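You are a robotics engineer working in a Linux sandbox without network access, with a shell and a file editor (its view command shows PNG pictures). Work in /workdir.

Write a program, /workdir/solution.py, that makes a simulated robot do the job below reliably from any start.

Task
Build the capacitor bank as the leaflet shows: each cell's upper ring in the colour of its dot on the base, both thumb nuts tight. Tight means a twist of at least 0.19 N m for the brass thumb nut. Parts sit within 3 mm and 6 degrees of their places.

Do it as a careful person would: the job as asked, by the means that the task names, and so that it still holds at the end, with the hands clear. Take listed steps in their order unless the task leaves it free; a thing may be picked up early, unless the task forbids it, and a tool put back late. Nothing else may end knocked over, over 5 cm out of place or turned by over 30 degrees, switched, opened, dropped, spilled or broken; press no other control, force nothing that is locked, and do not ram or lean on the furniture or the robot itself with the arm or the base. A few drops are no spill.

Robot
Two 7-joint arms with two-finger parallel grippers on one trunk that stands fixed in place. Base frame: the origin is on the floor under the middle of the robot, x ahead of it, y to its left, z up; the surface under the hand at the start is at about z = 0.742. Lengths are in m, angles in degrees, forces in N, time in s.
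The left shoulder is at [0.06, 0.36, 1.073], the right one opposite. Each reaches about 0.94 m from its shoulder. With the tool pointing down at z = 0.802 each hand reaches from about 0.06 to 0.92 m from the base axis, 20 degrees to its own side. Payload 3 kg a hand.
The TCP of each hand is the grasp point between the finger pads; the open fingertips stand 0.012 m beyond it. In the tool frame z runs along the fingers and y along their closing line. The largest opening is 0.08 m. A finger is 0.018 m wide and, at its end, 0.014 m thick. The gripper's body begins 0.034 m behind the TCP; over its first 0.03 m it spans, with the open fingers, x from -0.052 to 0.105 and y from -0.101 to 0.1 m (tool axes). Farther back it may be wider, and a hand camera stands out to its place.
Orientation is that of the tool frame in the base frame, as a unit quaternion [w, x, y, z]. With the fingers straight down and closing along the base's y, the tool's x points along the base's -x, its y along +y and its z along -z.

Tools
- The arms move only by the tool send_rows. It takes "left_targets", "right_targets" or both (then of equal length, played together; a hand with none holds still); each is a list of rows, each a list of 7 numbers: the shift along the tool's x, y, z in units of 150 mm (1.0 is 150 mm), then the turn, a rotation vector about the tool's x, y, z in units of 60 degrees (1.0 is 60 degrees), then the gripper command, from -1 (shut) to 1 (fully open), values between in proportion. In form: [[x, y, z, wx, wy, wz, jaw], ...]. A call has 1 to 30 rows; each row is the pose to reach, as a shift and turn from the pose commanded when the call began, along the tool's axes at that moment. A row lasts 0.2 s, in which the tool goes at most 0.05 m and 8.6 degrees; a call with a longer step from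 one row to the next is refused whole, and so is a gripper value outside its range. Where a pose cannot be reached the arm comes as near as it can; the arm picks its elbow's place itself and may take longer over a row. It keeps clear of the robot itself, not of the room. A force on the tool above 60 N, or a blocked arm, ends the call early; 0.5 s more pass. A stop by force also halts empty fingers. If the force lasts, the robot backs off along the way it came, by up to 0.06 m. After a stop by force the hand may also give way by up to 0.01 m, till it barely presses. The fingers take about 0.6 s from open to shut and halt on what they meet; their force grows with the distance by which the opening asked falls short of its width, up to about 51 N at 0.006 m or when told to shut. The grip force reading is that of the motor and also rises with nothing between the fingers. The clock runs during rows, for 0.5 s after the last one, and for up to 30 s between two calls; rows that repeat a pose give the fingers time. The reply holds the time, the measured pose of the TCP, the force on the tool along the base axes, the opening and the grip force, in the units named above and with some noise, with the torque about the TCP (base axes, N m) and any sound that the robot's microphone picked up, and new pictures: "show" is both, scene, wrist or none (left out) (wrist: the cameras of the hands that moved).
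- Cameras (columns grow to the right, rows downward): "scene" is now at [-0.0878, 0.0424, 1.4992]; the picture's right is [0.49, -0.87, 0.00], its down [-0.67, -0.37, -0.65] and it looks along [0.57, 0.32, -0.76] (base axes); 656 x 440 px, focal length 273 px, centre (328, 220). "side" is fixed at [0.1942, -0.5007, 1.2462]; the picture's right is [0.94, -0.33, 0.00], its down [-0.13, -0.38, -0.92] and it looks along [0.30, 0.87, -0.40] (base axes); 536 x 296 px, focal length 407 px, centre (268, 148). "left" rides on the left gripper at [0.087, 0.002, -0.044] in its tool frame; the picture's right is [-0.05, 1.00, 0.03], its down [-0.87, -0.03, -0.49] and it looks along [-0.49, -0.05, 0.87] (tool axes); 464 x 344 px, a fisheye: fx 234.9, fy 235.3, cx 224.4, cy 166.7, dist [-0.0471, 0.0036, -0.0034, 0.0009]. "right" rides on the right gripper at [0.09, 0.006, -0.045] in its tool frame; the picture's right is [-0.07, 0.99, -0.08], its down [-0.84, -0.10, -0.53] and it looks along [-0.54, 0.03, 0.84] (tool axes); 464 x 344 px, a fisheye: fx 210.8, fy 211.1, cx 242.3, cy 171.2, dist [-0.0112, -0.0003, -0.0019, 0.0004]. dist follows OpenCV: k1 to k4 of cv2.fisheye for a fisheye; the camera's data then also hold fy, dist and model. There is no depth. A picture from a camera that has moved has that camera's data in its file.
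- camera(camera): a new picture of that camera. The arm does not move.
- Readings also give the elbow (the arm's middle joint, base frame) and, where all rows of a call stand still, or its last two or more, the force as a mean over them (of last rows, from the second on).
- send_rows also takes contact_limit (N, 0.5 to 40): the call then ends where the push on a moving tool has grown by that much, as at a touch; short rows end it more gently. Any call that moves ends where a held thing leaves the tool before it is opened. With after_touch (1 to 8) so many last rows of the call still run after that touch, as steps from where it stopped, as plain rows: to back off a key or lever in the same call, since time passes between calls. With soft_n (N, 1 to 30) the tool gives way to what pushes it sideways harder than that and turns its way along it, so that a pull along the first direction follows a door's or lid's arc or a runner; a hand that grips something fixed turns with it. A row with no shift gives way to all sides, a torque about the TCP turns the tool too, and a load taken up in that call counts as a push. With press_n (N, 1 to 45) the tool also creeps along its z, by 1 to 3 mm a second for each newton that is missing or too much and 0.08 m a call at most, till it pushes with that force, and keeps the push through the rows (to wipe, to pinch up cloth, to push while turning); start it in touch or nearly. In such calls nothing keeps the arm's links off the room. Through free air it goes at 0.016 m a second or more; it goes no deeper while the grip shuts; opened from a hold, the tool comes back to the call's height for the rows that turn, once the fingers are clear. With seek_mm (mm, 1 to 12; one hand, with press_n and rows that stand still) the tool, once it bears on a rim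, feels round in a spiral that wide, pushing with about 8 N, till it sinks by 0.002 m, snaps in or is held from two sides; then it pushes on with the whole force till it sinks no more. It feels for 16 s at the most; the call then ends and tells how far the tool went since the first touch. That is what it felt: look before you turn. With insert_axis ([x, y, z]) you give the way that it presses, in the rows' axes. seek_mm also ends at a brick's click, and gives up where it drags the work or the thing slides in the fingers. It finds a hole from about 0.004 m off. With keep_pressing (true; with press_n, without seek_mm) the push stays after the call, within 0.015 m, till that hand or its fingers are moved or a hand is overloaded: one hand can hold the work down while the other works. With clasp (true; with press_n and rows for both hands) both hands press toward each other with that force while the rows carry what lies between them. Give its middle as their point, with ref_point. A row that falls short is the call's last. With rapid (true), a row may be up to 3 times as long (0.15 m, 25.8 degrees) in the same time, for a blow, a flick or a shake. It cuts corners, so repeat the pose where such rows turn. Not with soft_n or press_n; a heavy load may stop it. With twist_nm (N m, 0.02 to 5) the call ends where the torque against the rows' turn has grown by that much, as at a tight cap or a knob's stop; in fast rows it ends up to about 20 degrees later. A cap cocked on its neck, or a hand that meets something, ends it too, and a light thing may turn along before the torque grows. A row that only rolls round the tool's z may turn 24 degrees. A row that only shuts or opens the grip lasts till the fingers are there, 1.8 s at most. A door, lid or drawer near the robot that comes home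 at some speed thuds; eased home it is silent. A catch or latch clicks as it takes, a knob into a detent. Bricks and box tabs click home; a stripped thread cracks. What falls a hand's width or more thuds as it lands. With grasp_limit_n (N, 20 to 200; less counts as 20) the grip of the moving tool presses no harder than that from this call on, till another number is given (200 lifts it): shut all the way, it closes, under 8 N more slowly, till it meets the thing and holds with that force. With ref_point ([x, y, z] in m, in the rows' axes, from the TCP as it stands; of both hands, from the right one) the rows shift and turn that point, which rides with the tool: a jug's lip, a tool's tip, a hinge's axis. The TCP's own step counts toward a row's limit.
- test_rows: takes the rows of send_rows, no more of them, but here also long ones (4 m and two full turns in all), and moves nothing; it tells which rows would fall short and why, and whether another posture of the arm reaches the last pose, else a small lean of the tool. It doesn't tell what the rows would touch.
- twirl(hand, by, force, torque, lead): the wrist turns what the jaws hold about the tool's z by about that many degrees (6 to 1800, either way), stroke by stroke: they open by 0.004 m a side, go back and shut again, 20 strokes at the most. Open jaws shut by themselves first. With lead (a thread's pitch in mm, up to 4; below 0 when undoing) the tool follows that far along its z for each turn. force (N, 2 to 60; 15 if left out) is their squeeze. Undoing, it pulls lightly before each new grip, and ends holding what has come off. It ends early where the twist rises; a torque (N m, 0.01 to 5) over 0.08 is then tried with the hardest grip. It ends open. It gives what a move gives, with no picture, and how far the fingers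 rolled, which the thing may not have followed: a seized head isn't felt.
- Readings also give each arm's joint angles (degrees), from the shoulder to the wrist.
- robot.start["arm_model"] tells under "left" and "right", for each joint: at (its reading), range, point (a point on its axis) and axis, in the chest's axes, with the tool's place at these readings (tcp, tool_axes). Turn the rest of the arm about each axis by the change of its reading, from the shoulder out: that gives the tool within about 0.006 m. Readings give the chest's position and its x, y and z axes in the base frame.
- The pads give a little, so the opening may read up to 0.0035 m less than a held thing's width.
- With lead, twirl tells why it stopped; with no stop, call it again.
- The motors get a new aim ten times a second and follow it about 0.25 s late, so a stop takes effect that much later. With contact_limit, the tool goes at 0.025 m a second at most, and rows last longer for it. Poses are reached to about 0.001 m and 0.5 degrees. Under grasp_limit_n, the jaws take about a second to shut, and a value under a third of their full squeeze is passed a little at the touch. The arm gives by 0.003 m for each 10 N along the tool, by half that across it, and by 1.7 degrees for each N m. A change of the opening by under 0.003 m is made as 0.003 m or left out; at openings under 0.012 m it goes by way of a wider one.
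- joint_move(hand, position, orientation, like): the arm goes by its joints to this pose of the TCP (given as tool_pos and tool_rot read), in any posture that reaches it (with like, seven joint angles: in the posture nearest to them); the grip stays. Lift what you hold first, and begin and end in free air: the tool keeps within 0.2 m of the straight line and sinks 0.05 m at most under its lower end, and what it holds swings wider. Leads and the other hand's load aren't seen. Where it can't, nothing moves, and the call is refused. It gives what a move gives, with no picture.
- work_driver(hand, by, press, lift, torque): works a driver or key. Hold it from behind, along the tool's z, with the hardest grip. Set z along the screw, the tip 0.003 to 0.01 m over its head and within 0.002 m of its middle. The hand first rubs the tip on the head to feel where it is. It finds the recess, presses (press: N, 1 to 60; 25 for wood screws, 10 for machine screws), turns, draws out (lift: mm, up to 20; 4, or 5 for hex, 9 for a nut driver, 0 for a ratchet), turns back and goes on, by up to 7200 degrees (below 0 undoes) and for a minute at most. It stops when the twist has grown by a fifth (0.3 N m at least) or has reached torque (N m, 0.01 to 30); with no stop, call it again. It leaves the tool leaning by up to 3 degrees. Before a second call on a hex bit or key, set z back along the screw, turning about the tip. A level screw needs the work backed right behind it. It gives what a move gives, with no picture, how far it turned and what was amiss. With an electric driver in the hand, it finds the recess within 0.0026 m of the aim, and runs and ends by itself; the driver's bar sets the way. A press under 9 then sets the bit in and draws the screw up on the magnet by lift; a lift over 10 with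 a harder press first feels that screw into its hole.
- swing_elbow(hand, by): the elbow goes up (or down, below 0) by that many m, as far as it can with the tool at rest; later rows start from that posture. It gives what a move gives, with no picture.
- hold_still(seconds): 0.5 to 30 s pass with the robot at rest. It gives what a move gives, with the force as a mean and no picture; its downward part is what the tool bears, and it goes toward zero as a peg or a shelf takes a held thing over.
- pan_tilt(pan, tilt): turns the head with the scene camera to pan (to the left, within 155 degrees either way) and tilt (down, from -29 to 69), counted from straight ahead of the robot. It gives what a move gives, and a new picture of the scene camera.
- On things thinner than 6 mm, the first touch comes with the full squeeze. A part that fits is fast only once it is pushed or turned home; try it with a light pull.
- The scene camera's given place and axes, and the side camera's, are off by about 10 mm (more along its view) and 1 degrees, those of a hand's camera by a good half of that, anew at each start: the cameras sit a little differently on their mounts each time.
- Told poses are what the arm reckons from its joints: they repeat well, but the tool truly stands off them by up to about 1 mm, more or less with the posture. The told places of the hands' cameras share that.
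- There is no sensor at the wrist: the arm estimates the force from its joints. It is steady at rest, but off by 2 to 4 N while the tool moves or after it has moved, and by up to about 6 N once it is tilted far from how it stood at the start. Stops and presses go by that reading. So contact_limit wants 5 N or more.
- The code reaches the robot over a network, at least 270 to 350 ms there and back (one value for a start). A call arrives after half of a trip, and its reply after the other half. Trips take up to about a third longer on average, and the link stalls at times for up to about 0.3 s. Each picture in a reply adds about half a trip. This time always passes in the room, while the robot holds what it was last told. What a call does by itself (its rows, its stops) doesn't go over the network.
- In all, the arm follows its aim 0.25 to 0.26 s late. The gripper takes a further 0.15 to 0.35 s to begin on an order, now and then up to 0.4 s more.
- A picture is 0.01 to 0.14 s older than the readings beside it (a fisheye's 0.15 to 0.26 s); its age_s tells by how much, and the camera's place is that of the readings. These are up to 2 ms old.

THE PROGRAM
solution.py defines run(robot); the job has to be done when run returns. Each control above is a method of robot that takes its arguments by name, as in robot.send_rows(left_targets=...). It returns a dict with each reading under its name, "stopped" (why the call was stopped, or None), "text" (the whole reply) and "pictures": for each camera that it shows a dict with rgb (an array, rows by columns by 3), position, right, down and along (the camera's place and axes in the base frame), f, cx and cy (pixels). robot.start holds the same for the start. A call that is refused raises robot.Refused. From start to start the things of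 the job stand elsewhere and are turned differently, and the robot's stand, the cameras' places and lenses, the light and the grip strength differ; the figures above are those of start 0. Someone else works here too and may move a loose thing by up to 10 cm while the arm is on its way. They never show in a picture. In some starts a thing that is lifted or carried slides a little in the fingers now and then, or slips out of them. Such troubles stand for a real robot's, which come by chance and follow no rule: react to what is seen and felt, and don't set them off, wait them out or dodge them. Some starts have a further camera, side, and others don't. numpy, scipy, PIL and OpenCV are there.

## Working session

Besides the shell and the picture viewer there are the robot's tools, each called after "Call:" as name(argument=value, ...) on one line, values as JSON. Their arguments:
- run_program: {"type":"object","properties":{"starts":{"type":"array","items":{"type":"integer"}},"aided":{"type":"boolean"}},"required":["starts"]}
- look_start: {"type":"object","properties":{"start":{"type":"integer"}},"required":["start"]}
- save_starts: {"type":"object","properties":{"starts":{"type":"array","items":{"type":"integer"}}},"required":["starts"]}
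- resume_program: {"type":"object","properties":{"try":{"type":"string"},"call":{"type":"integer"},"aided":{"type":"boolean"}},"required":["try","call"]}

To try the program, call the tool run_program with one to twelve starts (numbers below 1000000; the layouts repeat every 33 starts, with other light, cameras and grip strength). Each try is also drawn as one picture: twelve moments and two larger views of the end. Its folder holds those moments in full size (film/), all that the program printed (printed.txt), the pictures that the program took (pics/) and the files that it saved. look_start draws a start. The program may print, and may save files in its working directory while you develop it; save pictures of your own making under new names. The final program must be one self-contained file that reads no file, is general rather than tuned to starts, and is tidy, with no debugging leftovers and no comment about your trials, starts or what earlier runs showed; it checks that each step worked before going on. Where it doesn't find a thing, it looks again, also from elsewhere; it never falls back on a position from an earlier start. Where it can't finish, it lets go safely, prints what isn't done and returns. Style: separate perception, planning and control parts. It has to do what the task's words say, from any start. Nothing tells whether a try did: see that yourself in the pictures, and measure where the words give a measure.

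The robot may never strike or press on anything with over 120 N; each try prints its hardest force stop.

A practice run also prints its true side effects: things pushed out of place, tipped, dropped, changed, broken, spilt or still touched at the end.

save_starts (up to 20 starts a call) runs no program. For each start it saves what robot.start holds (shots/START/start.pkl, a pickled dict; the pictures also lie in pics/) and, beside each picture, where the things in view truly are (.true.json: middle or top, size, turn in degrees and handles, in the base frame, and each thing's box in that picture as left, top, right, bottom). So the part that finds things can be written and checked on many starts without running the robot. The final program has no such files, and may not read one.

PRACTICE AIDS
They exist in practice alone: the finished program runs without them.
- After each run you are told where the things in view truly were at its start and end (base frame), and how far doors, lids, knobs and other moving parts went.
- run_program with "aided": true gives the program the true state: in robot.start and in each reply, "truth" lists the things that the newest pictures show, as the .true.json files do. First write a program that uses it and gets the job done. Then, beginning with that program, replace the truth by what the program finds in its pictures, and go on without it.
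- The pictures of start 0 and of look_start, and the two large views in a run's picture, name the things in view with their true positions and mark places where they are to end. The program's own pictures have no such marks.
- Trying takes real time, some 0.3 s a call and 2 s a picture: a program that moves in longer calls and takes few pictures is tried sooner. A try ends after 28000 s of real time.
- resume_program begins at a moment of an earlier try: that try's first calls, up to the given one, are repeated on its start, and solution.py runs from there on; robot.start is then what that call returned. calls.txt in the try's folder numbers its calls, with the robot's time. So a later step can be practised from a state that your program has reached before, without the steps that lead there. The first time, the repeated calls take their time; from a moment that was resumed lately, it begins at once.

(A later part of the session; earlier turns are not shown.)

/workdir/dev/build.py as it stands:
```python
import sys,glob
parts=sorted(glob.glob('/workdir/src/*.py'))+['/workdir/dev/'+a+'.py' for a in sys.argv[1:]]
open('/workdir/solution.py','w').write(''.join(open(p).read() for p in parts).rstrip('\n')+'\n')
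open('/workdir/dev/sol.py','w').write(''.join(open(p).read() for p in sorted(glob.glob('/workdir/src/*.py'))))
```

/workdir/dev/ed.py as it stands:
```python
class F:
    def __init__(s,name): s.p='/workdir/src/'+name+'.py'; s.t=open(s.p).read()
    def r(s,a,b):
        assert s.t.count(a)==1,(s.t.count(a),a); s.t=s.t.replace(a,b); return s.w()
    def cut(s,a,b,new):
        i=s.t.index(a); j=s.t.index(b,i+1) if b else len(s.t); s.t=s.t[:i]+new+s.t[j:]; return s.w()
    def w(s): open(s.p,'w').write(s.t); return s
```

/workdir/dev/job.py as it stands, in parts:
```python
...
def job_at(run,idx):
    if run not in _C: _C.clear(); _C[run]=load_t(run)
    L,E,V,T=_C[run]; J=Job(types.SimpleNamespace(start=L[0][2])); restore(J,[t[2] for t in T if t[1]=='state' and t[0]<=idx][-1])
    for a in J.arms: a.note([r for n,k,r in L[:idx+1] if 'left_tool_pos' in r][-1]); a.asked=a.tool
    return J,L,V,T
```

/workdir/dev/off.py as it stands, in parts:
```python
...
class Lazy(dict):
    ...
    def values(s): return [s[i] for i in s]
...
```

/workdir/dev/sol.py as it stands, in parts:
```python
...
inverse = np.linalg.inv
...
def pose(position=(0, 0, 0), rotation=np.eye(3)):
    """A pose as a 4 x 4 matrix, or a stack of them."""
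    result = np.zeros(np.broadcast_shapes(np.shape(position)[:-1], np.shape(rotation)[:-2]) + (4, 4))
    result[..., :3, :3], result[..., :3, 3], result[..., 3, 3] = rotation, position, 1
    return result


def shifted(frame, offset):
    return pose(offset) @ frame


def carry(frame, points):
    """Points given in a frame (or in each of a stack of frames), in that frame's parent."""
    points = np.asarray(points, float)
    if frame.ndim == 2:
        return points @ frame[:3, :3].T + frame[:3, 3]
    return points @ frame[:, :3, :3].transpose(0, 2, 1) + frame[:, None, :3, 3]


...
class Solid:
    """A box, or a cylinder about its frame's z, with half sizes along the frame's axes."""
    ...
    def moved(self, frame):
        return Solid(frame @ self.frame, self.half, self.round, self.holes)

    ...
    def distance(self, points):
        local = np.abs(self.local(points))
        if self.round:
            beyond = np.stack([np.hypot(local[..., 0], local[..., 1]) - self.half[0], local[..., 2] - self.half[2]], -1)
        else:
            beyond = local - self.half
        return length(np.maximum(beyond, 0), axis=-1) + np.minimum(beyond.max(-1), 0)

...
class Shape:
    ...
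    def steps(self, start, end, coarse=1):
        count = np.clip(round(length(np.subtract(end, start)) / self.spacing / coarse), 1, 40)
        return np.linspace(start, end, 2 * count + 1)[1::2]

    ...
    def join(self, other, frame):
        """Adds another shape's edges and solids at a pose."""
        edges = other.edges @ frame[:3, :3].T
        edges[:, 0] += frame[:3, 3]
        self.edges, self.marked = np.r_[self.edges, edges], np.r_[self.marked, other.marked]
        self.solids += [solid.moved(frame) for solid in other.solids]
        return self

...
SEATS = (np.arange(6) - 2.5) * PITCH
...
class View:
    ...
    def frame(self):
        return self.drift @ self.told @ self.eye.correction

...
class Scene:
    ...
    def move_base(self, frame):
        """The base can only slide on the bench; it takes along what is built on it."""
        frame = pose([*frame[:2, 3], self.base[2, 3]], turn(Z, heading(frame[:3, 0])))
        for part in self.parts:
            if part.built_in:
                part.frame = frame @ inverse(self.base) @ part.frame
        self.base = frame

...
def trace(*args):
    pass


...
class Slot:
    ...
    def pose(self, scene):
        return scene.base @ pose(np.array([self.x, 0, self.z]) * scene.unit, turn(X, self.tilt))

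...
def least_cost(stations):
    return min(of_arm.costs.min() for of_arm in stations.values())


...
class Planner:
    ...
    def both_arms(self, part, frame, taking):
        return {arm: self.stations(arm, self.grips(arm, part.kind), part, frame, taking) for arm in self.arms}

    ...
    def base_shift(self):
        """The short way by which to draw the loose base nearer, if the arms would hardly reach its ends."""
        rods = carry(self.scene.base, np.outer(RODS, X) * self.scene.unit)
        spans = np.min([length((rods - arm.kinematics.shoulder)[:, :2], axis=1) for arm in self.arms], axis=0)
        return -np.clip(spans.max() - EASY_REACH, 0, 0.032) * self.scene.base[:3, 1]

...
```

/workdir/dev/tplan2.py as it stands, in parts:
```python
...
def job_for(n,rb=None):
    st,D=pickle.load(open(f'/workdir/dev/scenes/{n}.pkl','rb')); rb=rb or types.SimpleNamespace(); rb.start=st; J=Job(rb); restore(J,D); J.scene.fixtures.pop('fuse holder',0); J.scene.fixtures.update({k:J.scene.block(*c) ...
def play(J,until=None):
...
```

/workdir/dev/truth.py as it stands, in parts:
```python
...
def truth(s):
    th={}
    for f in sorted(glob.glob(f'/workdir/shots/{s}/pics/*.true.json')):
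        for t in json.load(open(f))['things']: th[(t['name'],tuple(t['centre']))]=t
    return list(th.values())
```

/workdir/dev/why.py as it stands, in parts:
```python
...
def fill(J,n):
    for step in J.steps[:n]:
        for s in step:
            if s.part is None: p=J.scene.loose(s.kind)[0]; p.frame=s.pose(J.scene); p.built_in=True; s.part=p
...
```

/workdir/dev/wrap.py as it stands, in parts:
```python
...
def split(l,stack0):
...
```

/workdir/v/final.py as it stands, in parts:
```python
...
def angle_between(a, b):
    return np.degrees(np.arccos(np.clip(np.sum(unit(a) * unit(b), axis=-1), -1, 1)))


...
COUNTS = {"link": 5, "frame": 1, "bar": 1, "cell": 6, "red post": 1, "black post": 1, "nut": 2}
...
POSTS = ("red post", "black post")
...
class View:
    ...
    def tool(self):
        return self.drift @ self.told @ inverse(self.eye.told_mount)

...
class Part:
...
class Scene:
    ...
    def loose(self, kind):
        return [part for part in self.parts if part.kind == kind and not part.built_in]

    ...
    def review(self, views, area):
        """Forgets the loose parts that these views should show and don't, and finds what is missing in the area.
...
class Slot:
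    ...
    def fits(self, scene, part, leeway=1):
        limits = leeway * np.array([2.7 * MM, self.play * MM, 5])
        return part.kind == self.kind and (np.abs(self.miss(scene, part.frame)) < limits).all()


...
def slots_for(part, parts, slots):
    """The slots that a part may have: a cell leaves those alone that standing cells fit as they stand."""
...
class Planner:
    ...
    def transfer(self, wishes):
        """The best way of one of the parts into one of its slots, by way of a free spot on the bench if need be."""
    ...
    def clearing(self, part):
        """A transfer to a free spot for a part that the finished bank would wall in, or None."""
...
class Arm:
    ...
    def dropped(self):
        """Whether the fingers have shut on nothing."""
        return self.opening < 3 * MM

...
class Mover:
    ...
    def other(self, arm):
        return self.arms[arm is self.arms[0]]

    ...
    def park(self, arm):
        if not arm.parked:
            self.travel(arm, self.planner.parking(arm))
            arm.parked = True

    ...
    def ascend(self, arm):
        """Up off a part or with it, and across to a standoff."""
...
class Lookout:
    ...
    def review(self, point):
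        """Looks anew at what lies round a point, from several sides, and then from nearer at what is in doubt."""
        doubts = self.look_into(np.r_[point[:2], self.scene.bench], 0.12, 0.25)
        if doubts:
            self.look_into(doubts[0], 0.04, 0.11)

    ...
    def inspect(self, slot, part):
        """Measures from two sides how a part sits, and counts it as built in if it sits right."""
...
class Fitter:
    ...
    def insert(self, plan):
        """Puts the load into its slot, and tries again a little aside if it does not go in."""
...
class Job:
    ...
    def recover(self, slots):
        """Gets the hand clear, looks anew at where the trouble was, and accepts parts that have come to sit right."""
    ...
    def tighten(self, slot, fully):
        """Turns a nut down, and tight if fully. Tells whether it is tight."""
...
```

View /workdir/v/m.png

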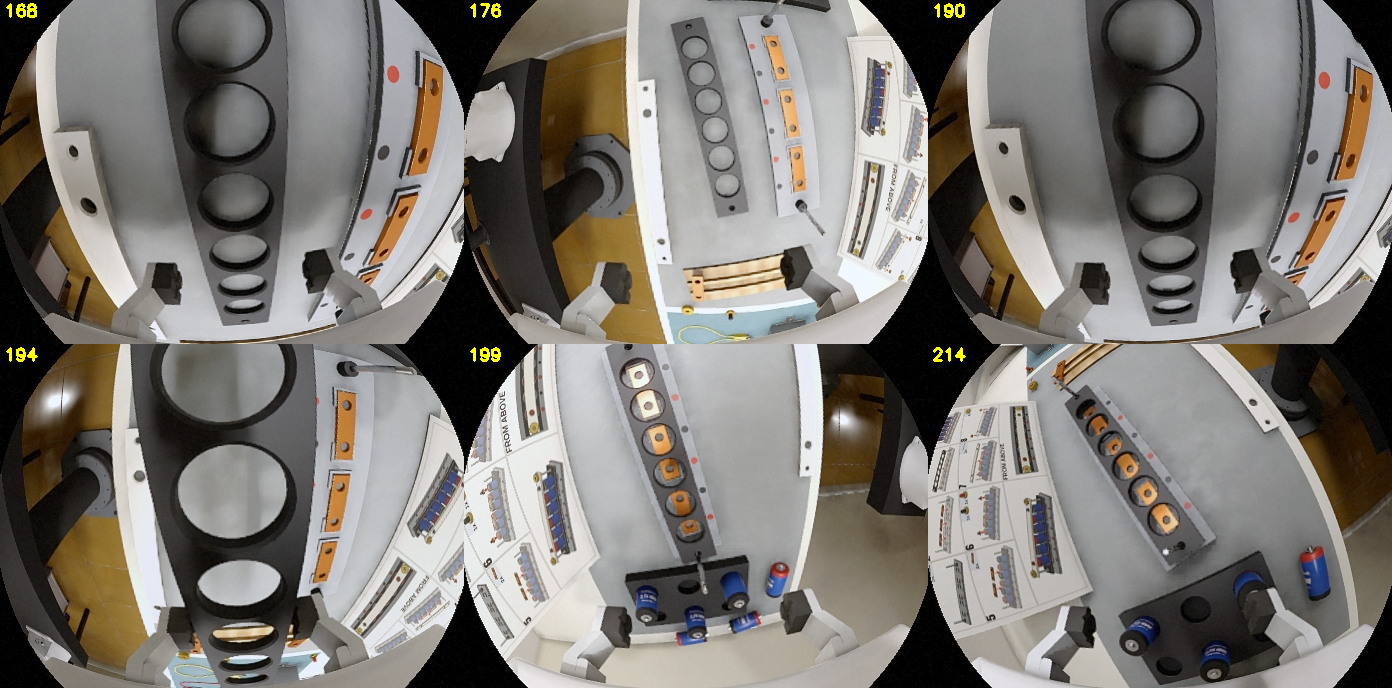

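```bash
cd /workdir && export OMP_NUM_THREADS=1 OPENBLAS_NUM_THREADS=1; cat > dev/walled.py <<'E'
from why import *
for n in sys.argv[1:]:
    J=job_for(n); S=J.scene; fill(J,1); P=J.planner; S.move_base(shifted(S.base,P.base_shift())); out=[]
    fr=[s.moved(J.steps[1][0].pose(S)) for s in S.shapes['frame'].solids]; ce=[Solid(S.base, np.array([SEATS[5] + 17.5, 17.5, 82]) * S.unit)]
    for p in S.parts:
        if p.built_in or p.kind=='frame' or min(s.distance(p.frame[:3,3]) for s in fr)>.14: continue
        c=[]
        for f in ([],fr,fr+ce): P.foreseen=f; c.append(least_cost(P.both_arms(p,p.frame,True)))
        if c[2]>c[0]+1 or c[0]>5: out.append('%s%s %s'%(p.kind,(carry(inverse(S.base),p.frame[:3,3])[:2]*1e3).round().astype(int).tolist(),'/'.join('%.1f'%x for x in c)))
    if out: print(n,'; '.join(out),flush=True)
E
python3 dev/walled.py $(seq 0 2 32) > v/w0.txt & python3 dev/walled.py $(seq 1 2 32) > v/w1.txt; wait; sort -n v/w0.txt v/w1.txt
```

```text
1 bar[3, -94] 0.0/0.2/inf
10 red post[9, 64] 0.0/0.0/1.4
11 cell[-73, 104] 0.0/0.1/12.3
12 cell[-41, 88] 0.0/0.0/1.2; black post[98, 78] 0.0/0.0/1.0
16 red post[63, 105] 0.0/0.4/2.2
23 black post[52, 79] 0.0/0.0/inf
28 cell[-12, 106] 2.4/4.6/inf
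```

```bash
cd /workdir && export OMP_NUM_THREADS=1 OPENBLAS_NUM_THREADS=1 && python3 - <<'E'
import sys; sys.path.insert(0,'dev')
from ed import F
f=F('g_plan')
f.r('''        self.foreseen = [Solid(scene.base, np.array([SEATS[5] + 17.5, 17.5, 82]) * scene.unit)]
''','''        self.foreseen = [Solid(scene.base, half * scene.unit) for half in BANK_BLOCKS]
''').r('''EASY_REACH = 0.76
''','''EASY_REACH = 0.76
BANK_BLOCKS = np.array([(154, 25, 25), (122.5, 17.5, 82)])  # how far (mm) the frame and the cells stand out of the base
''')
f.r('''def slots_for(part, parts, slots):
    """The slots that a part may have: a cell leaves those alone that standing cells fit as they stand."""
    slots = [slot for slot in slots if slot.kind == part.kind]

    def spare(tilt):
        standing = [other for other in parts
                    if other is not part and abs(angle_between(other.frame[:3, 2], Z) - tilt) < 30]
''','''def slots_for(part, scene, slots):
    """The free slots that a part may have: a cell leaves those alone that standing cells fit as they stand."""
    others = [other for other in scene.loose(part.kind) if other is not part]
    slots = [slot for slot in slots
             if slot.kind == part.kind and not any(slot.fits(scene, other, 2) for other in others)]

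    def spare(tilt):
        standing = [other for other in others if abs(angle_between(other.frame[:3, 2], Z) - tilt) < 30]
''')
f.r('''            plan = self.transfer({part: slots_for(part, parts, slots) for part in group})
            if np.isfinite(plan.cost):
''','''            wishes = {part: slots_for(part, self.scene, slots) for part in group}
            plan = any(wishes.values()) and self.transfer(wishes)
            if plan and np.isfinite(plan.cost):
''').r('for part, slots in wishes.items():','for part, slots in filter(itemgetter(1), wishes.items()):')
f=F('j_job')
f.r('''        """Before the first cell goes in, parts are taken out from where the cells would wall them in."""
        if len(slots) == COUNTS["cell"]:
            for part in self.scene.parts:
                plan = not part.built_in and part.kind != "cell" and self.planner.clearing(part)
                if plan:
                    return plan
''','''        """What the bank would wall in is moved away in time: cells before the frame, other parts before the cells."""
        kinds = ["cell"] if slots[0].kind == "frame" else []
        if len(slots) == COUNTS["cell"]:
            kinds = ["link", *POSTS, "bar", "nut"]
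        for part in [part for kind in kinds for part in self.scene.loose(kind)]:
            plan = self.planner.clearing(part)
            if plan:
                return plan
''')
f.cut('''    def recover(self, slots):''','''    def tighten(self, slot, fully):''','''    def recover(self, slots):
        """Gets the hand clear and looks anew at where the trouble was.

        A part that was let go in its slot counts if it sits right after all. One that has fallen is taken up again.
        """
        plan, scene = self.plan, self.scene
        scene.hints = [Part(slot.kind, slot.pose(scene)) for slot in slots]
        places = [part.frame[:3, 3] for kind in kinds_of(slots) for part in scene.loose(kind)]
        load = plan and plan.arm.load
        if plan:
            self.planner.failures.append(plan.leave if load else plan.take)
            plan.tries, places = plan.tries + 1, [plan.arm.tool[:3, 3]]
            self.mover.ascend(plan.arm)
        if load:
            if not plan.arm.dropped():
                return  # looking round has to wait till the hand is empty
            scene.parts.remove(load)
            plan.arm.load = None
        for place in places:
            self.lookout.review(place)
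        for slot, part in itertools.product([] if load else slots, scene.parts):
            if slot.part is None and not part.built_in and slot.fits(scene, part, 2):
                self.lookout.inspect(slot, part)

''')
f.r('''                print(f"trouble: {trouble}")
                self.recover(slots)
''','''                print(f"trouble: {trouble}")
                with troubles_reported():
                    self.recover(slots)
''')
f.r('''            try:
                if self.plan and self.plan.arm.load and not''','''            with troubles_reported():
                if self.plan and self.plan.arm.load and not''').r('''                    self.mover.park(arm)
            except Trouble as trouble:
                print(f"trouble: {trouble}")
''','''                    self.mover.park(arm)
''')
F('a_head').r('''def unit(v):''','''@contextmanager
def troubles_reported():
    try:
        yield
    except Trouble as trouble:
        print(f"trouble: {trouble}")


def unit(v):''').r('from dataclasses','from contextlib import contextmanager\nfrom dataclasses')
F('f_aleaflet').r('def leaflet_steps():','''def kinds_of(slots):
    return list(dict.fromkeys(slot.kind for slot in slots))


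def leaflet_steps():''')
F('g_plan').r('for kind in dict.fromkeys(slot.kind for slot in slots) for','for kind in kinds_of(slots) for')
E
python3 dev/final.py; python3 dev/build.py rec; cat > dev/x160.py <<'E'
from why import *
J,L,V,T=job_at('029_start160',181); print(play(J))
E
python3 dev/x160.py > v/w0.txt 2>&1 & timeout 560 python3 dev/tplan2.py 11; wait; cat v/w0.txt
```

```text
unused run 2548
unused __lt__ 1491
2556 lines; over 120/130/140: [0, 0, 0]
11 221s L>ce:1(11/5) Lce3:3(36/55) Rce1:6(25/65) L>ceE65:10(40/0) Rce5:3(45/45) R>nu:2(0/0) l120 l120
L>ce:13(45/45) L>ceE72:13(12/12) Lce1:3(27/65) Rup2:4(20/20) R>li:3(0/0) Rret:3(48/48) R>nuE26:3(20/20) l120 r120
```

```bash
cd /workdir && for x in "143 did.not.get.round" "147 slid.too" "151 did.not.get.round" "164 slid.too" "140 nut.is.not"; do set -- $x; echo "== $1"; grep -v '~base\|~see\|~kept' runs/029_start$1/out.txt | grep -B5 -A6 -m1 "$2" | cut -c1-125; done
```

```text
== 143
      [137] ~held link d [-0.   0.3  0. ] r [-0.  -0.1  0. ] sup 0.74 0.00
   [137] sink [-0.8 -0.   0.3] False miss [0.8 0.5 0.5]
   [145] lower link 3 [ 0.5 -0.   0.1] [-0.1  0.5 -0. ]
left hand: link to lower link 1
   [145] t=284 cost 2.1 at [481.14 -43.43 758.55] tilt 9/0 grip [0.   0.   9.06]
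trouble: the fingers did not get round the link
   [164] bank [-0.8  0.6 -0.2] 0.65 2
right hand: link to lower link 1
   [164] t=320 cost 3.0 at [481.29 -44.17 759.2 ] tilt 26/20 grip [ 0.    0.   11.42]
   [172] grip 21.1 21.3 14.0
      [174] ~held link d [ 4.   0.1 -0.9] r [ 0.1 13.5  0. ] sup 0.67 0.00
   [174] t=349 cost 4.2 at [482.21 -48.44 897.25] tilt 26/34 grip [ 1.38 -0.13 12.84]
== 147
right hand: cell to cell 3
   [198] t=392 cost 4.0 at [318.94 281.2  762.22] tilt 27/65 grip [-1.81  0.   28.92]
   [205] grip 36.3 37.8 10.0
      [207] ~held cell d [ 0.1  0.  -0.1] r [ 0.   0.2 -0. ] sup 0.70 0.00
      [210] ~held cell d [ 1.8  0.6 -2.1] r [ 0.   4.9 -0.1] sup 0.90 0.00
trouble: the cell has slid too far in the fingers
   [211] t=458 cost 0.9 at [520.79 105.65 941.63] tilt 27/22 grip [-2.16 -0.69 30.13]
   [230] bank [-0.1  0.5 -0.6] 0.77 4
right hand: cell to cell 3
   [230] t=497 cost 4.6 at [426.63 143.47 762.22] tilt 36/55 grip [-1.64  0.   18.42]
   [238] grip 36.7 37.8 10.0
      [240] ~held cell d [ 0.7  0.5 -0.6] r [ 0.1  0.2 -0.1] sup 0.85 0.00
== 151
      [229] ~held cell d [ 0.1  0.1 -0. ] r [ 0.   0.2 -0. ] sup 0.69 0.00
   [229] sink [-0.4  0.1 -0. ] False miss [0.4 0.1 0.3]
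   [237] cell 5 [0.7 0.  0. ] [ 0.3 -0.6  0. ]
left hand: cell to a free spot
   [237] t=557 cost 9.8 at [475.46 582.22 749.47] tilt 18/25 grip [ -6.76   0.   -18.9 ]
trouble: the fingers did not get round the cell
   [258] bank [-1.1 -0.2 -0.3] 0.72 2
left hand: cell to a free spot
   [258] t=629 cost 12.9 at [404.18 548.93 749.47] tilt 10/0 grip [0. 4. 0.]
   [266] grip 75.4 76.4 14.0
      [268] ~held cell d [0.  0.7 0.1] r [ 0.  -0.  -0.1] sup 0.76 0.00
left hand: cell to cell 1
== 164
   [229] t=501 cost 3.4 at [499.17  50.26 756.4 ] tilt 27/65 grip [ 1.81  0.   26.85]
   [236] grip 33.4 35.0 10.0
      [238] ~held cell d [-0.   0.4  0. ] r [-0.  -0.2  0.1] sup 0.87 0.00
   [239] joint_move REFUSED it found no way there; nothing moved
      [241] ~held cell d [-2.   0.   2.8] r [-0.  -1.3 -0. ] sup 0.87 0.00
trouble: the cell has slid too far in the fingers
   [242] t=550 cost 1.0 at [560.8  268.02 917.04] tilt 27/23 grip [ 5.39 -0.5  29.43]
   [259] bank [-1.9 -0.5 -0.5] 0.73 3
right hand: cell to cell 1
   [259] t=587 cost 2.7 at [510.14  53.1  756.4 ] tilt 45/45 grip [-1.41  0.   17.42]
   [267] grip 34.2 35.0 14.0
      [269] ~held cell d [-0.   0.4 -0.1] r [ 0.  0. -0.] sup 0.89 0.00
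== 140
   [528] KEY heard: thud
trouble: the left arm stopped on its way: stopped (left hand): the held thing left the tool; the commanded pose is now the me
   [541] bank [-0.4  0.2  0.3] 0.69 3
left hand: nut to a free spot
   [541] t=1208 cost 3.1 at [564.68 438.08 753.32] tilt 20/20 grip [ 0.    0.   12.92]
trouble: the nut is not where it was
   [560] bank [0.7 0.  0.1] 0.70 2
trouble: no nut can be brought into its place
   [573] bank [-0.4 -0.1  0.2] 0.69 3
left hand: nut to a free spot
   [573] t=1281 cost 7.8 at [516.99 512.22 753.32] tilt 40/40 grip [ 0.    0.   13.54]
   [580] grip 23.5 24.9 14.0
```

```bash
cd /workdir && export OMP_NUM_THREADS=1 OPENBLAS_NUM_THREADS=1 && python3 dev/calls.py 029_start143 149 152; awk '/\[145\] t=/{f=1} /did not get round/{f=0} f' runs/029_start143/out.txt | cut -c1-100;  python3 dev/calls.py 029_start143 170 173; python3 dev/calls.py 029_start151 240 246; python3 - <<'E'
import pickle,numpy as np
np.set_printoptions(suppress=True,precision=1)
for r,i in (('143',145),('143',164),('151',237)):
    print([t[3][:3,3]*1e3 for t in pickle.load(open(f'runs/029_start{r}/trace.pkl','rb')) if t[1]=='plan' and t[0]==i])
E
python3 dev/show.py 029_start143 k=1.2 148 150; cp v/m.png v/a.png;  python3 dev/show.py 029_start151 k=1.2 240 242; python3 -c "
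import cv2,numpy as np; cv2.imwrite('v/m.png',np.vstack([cv2.imread('v/a.png'),cv2.imread('v/m.png')]))"
```

```text
149 send_ l [14, 10] t297 p[486.2 -43.9 797.] yaw-74 z[-7.8 3.5] F[-0.1 -0.8 1.7] w35.6 
151 send_ l [9, 8] t300 p[485.1 -48.8 769.5] yaw-74 z[-7.5 3.5] F[-0.6 -0.8 1.1] w35.6 stopped in row 9 (left hand): the force on the too
152 send_ l [11] t304 p[486.4 -47.6 906.3] yaw-74 z[-7.5 3.7] F[0.5 -0.1 0.1] w35.6 
   [145] t=284 cost 2.1 at [481.14 -43.43 758.55] tilt 9/0 grip [0.   0.   9.06]
      [148] ~see link d [ 0.5 -0.8 -0. ] r [ 0.   0.  -0.7] sup 0.75 0.33
      [148] ~see link d [ 0.5 -0.8 -0. ] r [ 0.   0.  -0.7] sup 0.75 0.33
      [150] ~see link d [ 0.3 -1.  -1.5] r [ 0. -0.  0.] sup 0.67 0.34
      [150] ~see link d [ 0.2 -0.3  0.6] r [ 0.  -0.   0.1] sup 0.67 0.34
      [150] ~see link d [ 0.3 -1.5 -3.2] r [ 0.   0.  -0.2] sup 0.65 0.32
      [150] ~see link d [ 0.1 -0.1  1. ] r [-0.  -0.   0.3] sup 0.63 0.30
      [150] ~see link d [ 0.3 -1.8 -4.2] r [ 0.   0.  -0.3] sup 0.59 0.25
      [150] ~see link d [ 0.2 -0.2  0. ] r [-0.  -0.  -0.3] sup 0.58 0.32
      [150] ~see link d [ 0.8 -2.  -0. ] r [ 0.  -0.  -0.5] sup 0.63 0.36
171 send_ r [9, 8] t344 p[482.9 -44.9 765.4] yaw103 z[-12.9 22.] F[2. 1.4 1.1] w35.5 
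172 send_ r [3] t346 p[482.9 -44.9 765.5] yaw103 z[-12.9 22.] F[1.8 1.2 1.3] w21.1 
173 send_ r [11] t349 p[483.1 -45.2 909.6] yaw103 z[-12.9 22.] F[0.7 0.6 -3.] w21.1 
241 send_ l [16, 10] t602 p[485.4 564.8 786.] yaw100 z[-12.4 12.5] F[1.4 0.7 3.] w47.1 
243 send_ l [8, 8] t606 p[481.5 563.5 759.2] yaw99 z[-12.7 12.4] F[1.9 0.7 8.2] w47.1 
244 send_ l [12] t609 p[484. 533.8 897.5] yaw100 z[-12.4 12.5] F[2.5 0.7 2.2] w47.1 
245 joint l [] t611 p[503.5 508.3 986.4] yaw107 z[10.5 -1.9] F[1.1 -0.8 0.9] w47.1 
246 send_ l [4] t614 p[503.6 508.2 986.4] yaw107 z[10.4 -2.] F[1. -0.8 1.] w80.1 
[array([482.4, -44. , 767.5])]
[array([482.9, -44.8, 770.5])]
[array([480.7, 564. , 756.1])]
```

View /workdir/v/m.png

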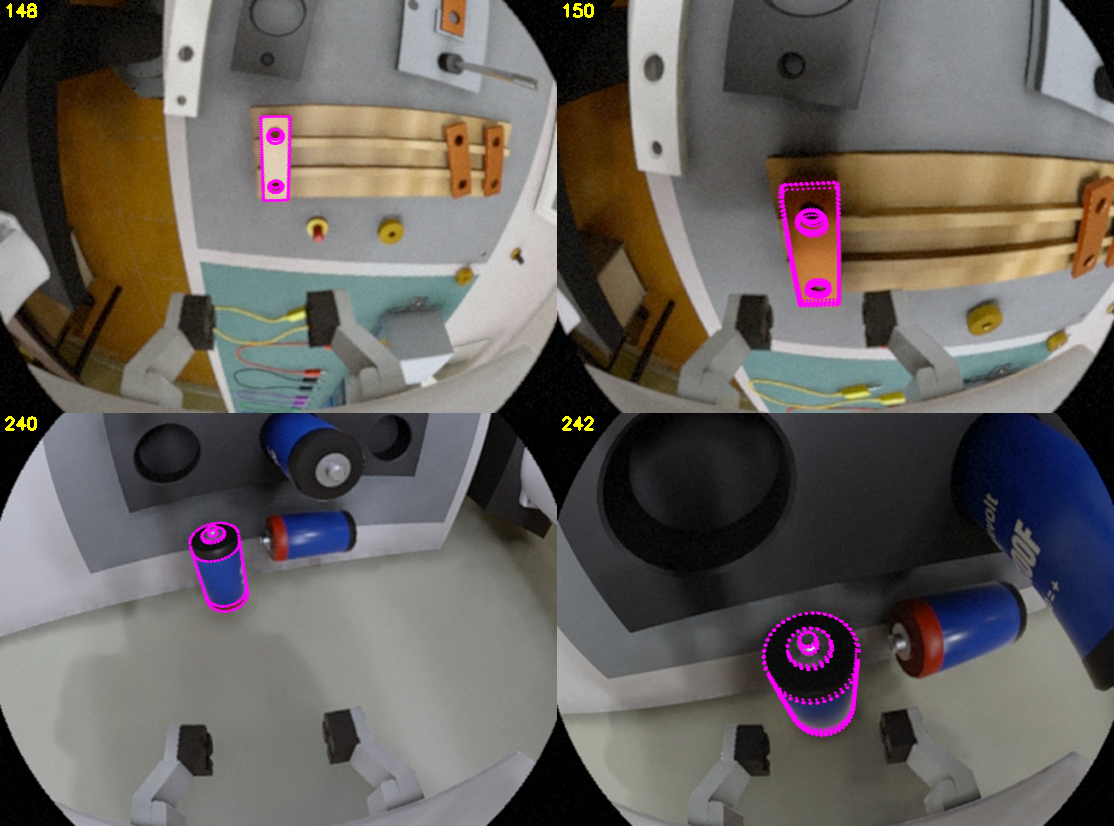

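```bash
cd /workdir && export OMP_NUM_THREADS=1 OPENBLAS_NUM_THREADS=1 && cat dev/truth.py | head -20; cat > dev/linkz.py <<'E'
import sys,pickle,glob,re,numpy as np; sys.path.insert(0,'dev')
from truth import truth
np.set_printoptions(suppress=True,precision=1,linewidth=200)
E=[];M=[];K=[]
for d in sorted(glob.glob('runs/02[2349]_*')):
    n=int(d.split('start')[1]); T=pickle.load(open(d+'/trace.pkl','rb')); D=[t for t in T if t[1]=='state'][0][2]
    tr=truth(n%33); tr=list(tr.values()) if isinstance(tr,dict) else tr
    z=lambda t:(t.get('centre') or t.get('middle'))[2]
    zl=np.mean([z(t) for t in tr if 'link' in t['name']]); s=D['scale']
    b=np.mean([z(t)-h*s*1e-3 for t in tr for k,h in (('frame',4.5),('bar',4),('post',11),('nut',6.5)) if k in t['name']])
    true=D['bench']+zl-b
    e=np.array([q[1][2,3]-true for q in D['parts'] if q[0]=='link'])*1e3; E+=list(e); M.append(np.median(e))
    last={}
    for t in T:
        if t[1]=='see' and t[2]=='link' and np.linalg.norm(t[4][:2,3]-D['base'][:2,3])>.17 and abs(t[4][2,3]-true)<.009: last[t[0]]=(t[4][2,3]-true)*1e3
    K+=[v for k,v in last.items() if k-2 in last]
q=[0,1,5,25,50,75,95,99,100]
for a in (E,M,K): print(len(a),np.percentile(a,q))
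E
python3 dev/linkz.py
```

```text
import json,glob,numpy as np
def truth(s):
    th={}
    for f in sorted(glob.glob(f'/workdir/shots/{s}/pics/*.true.json')):
        for t in json.load(open(f))['things']: th[(t['name'],tuple(t['centre']))]=t
    return list(th.values())
240 [-1.7 -1.2 -1.1 -0.3  0.2  0.9  1.8  3.7  4.2]
48 [-1.1 -1.  -0.8 -0.2  0.1  0.6  1.8  2.8  3.6]
239 [-4.3 -2.4 -1.2 -0.4  0.1  0.4  1.1  1.7  2. ]
```

```bash
cd /workdir && ls && ls runs | tail -20 && wc -l src/*
```

```text
dev
pics
runs
shots
solution.py
src
start0
v
024_start85
024_start93
025_start73
025_start76
025_start93
026_start71
027_start71
028_start71
029_start135
029_start138
029_start139
029_start140
029_start143
029_start146
029_start147
029_start151
029_start153
029_start159
029_start160
029_start164
   105 src/a_head.py
   294 src/b_shapes.py
   143 src/c_view.py
    99 src/d_fit.py
   106 src/d_gcal.py
   472 src/e_find.py
    68 src/f_aleaflet.py
   118 src/f_kin.py
   503 src/g_plan.py
   103 src/h_arm.py
   159 src/i_move.py
   404 src/j_job.py
  2574 total
```

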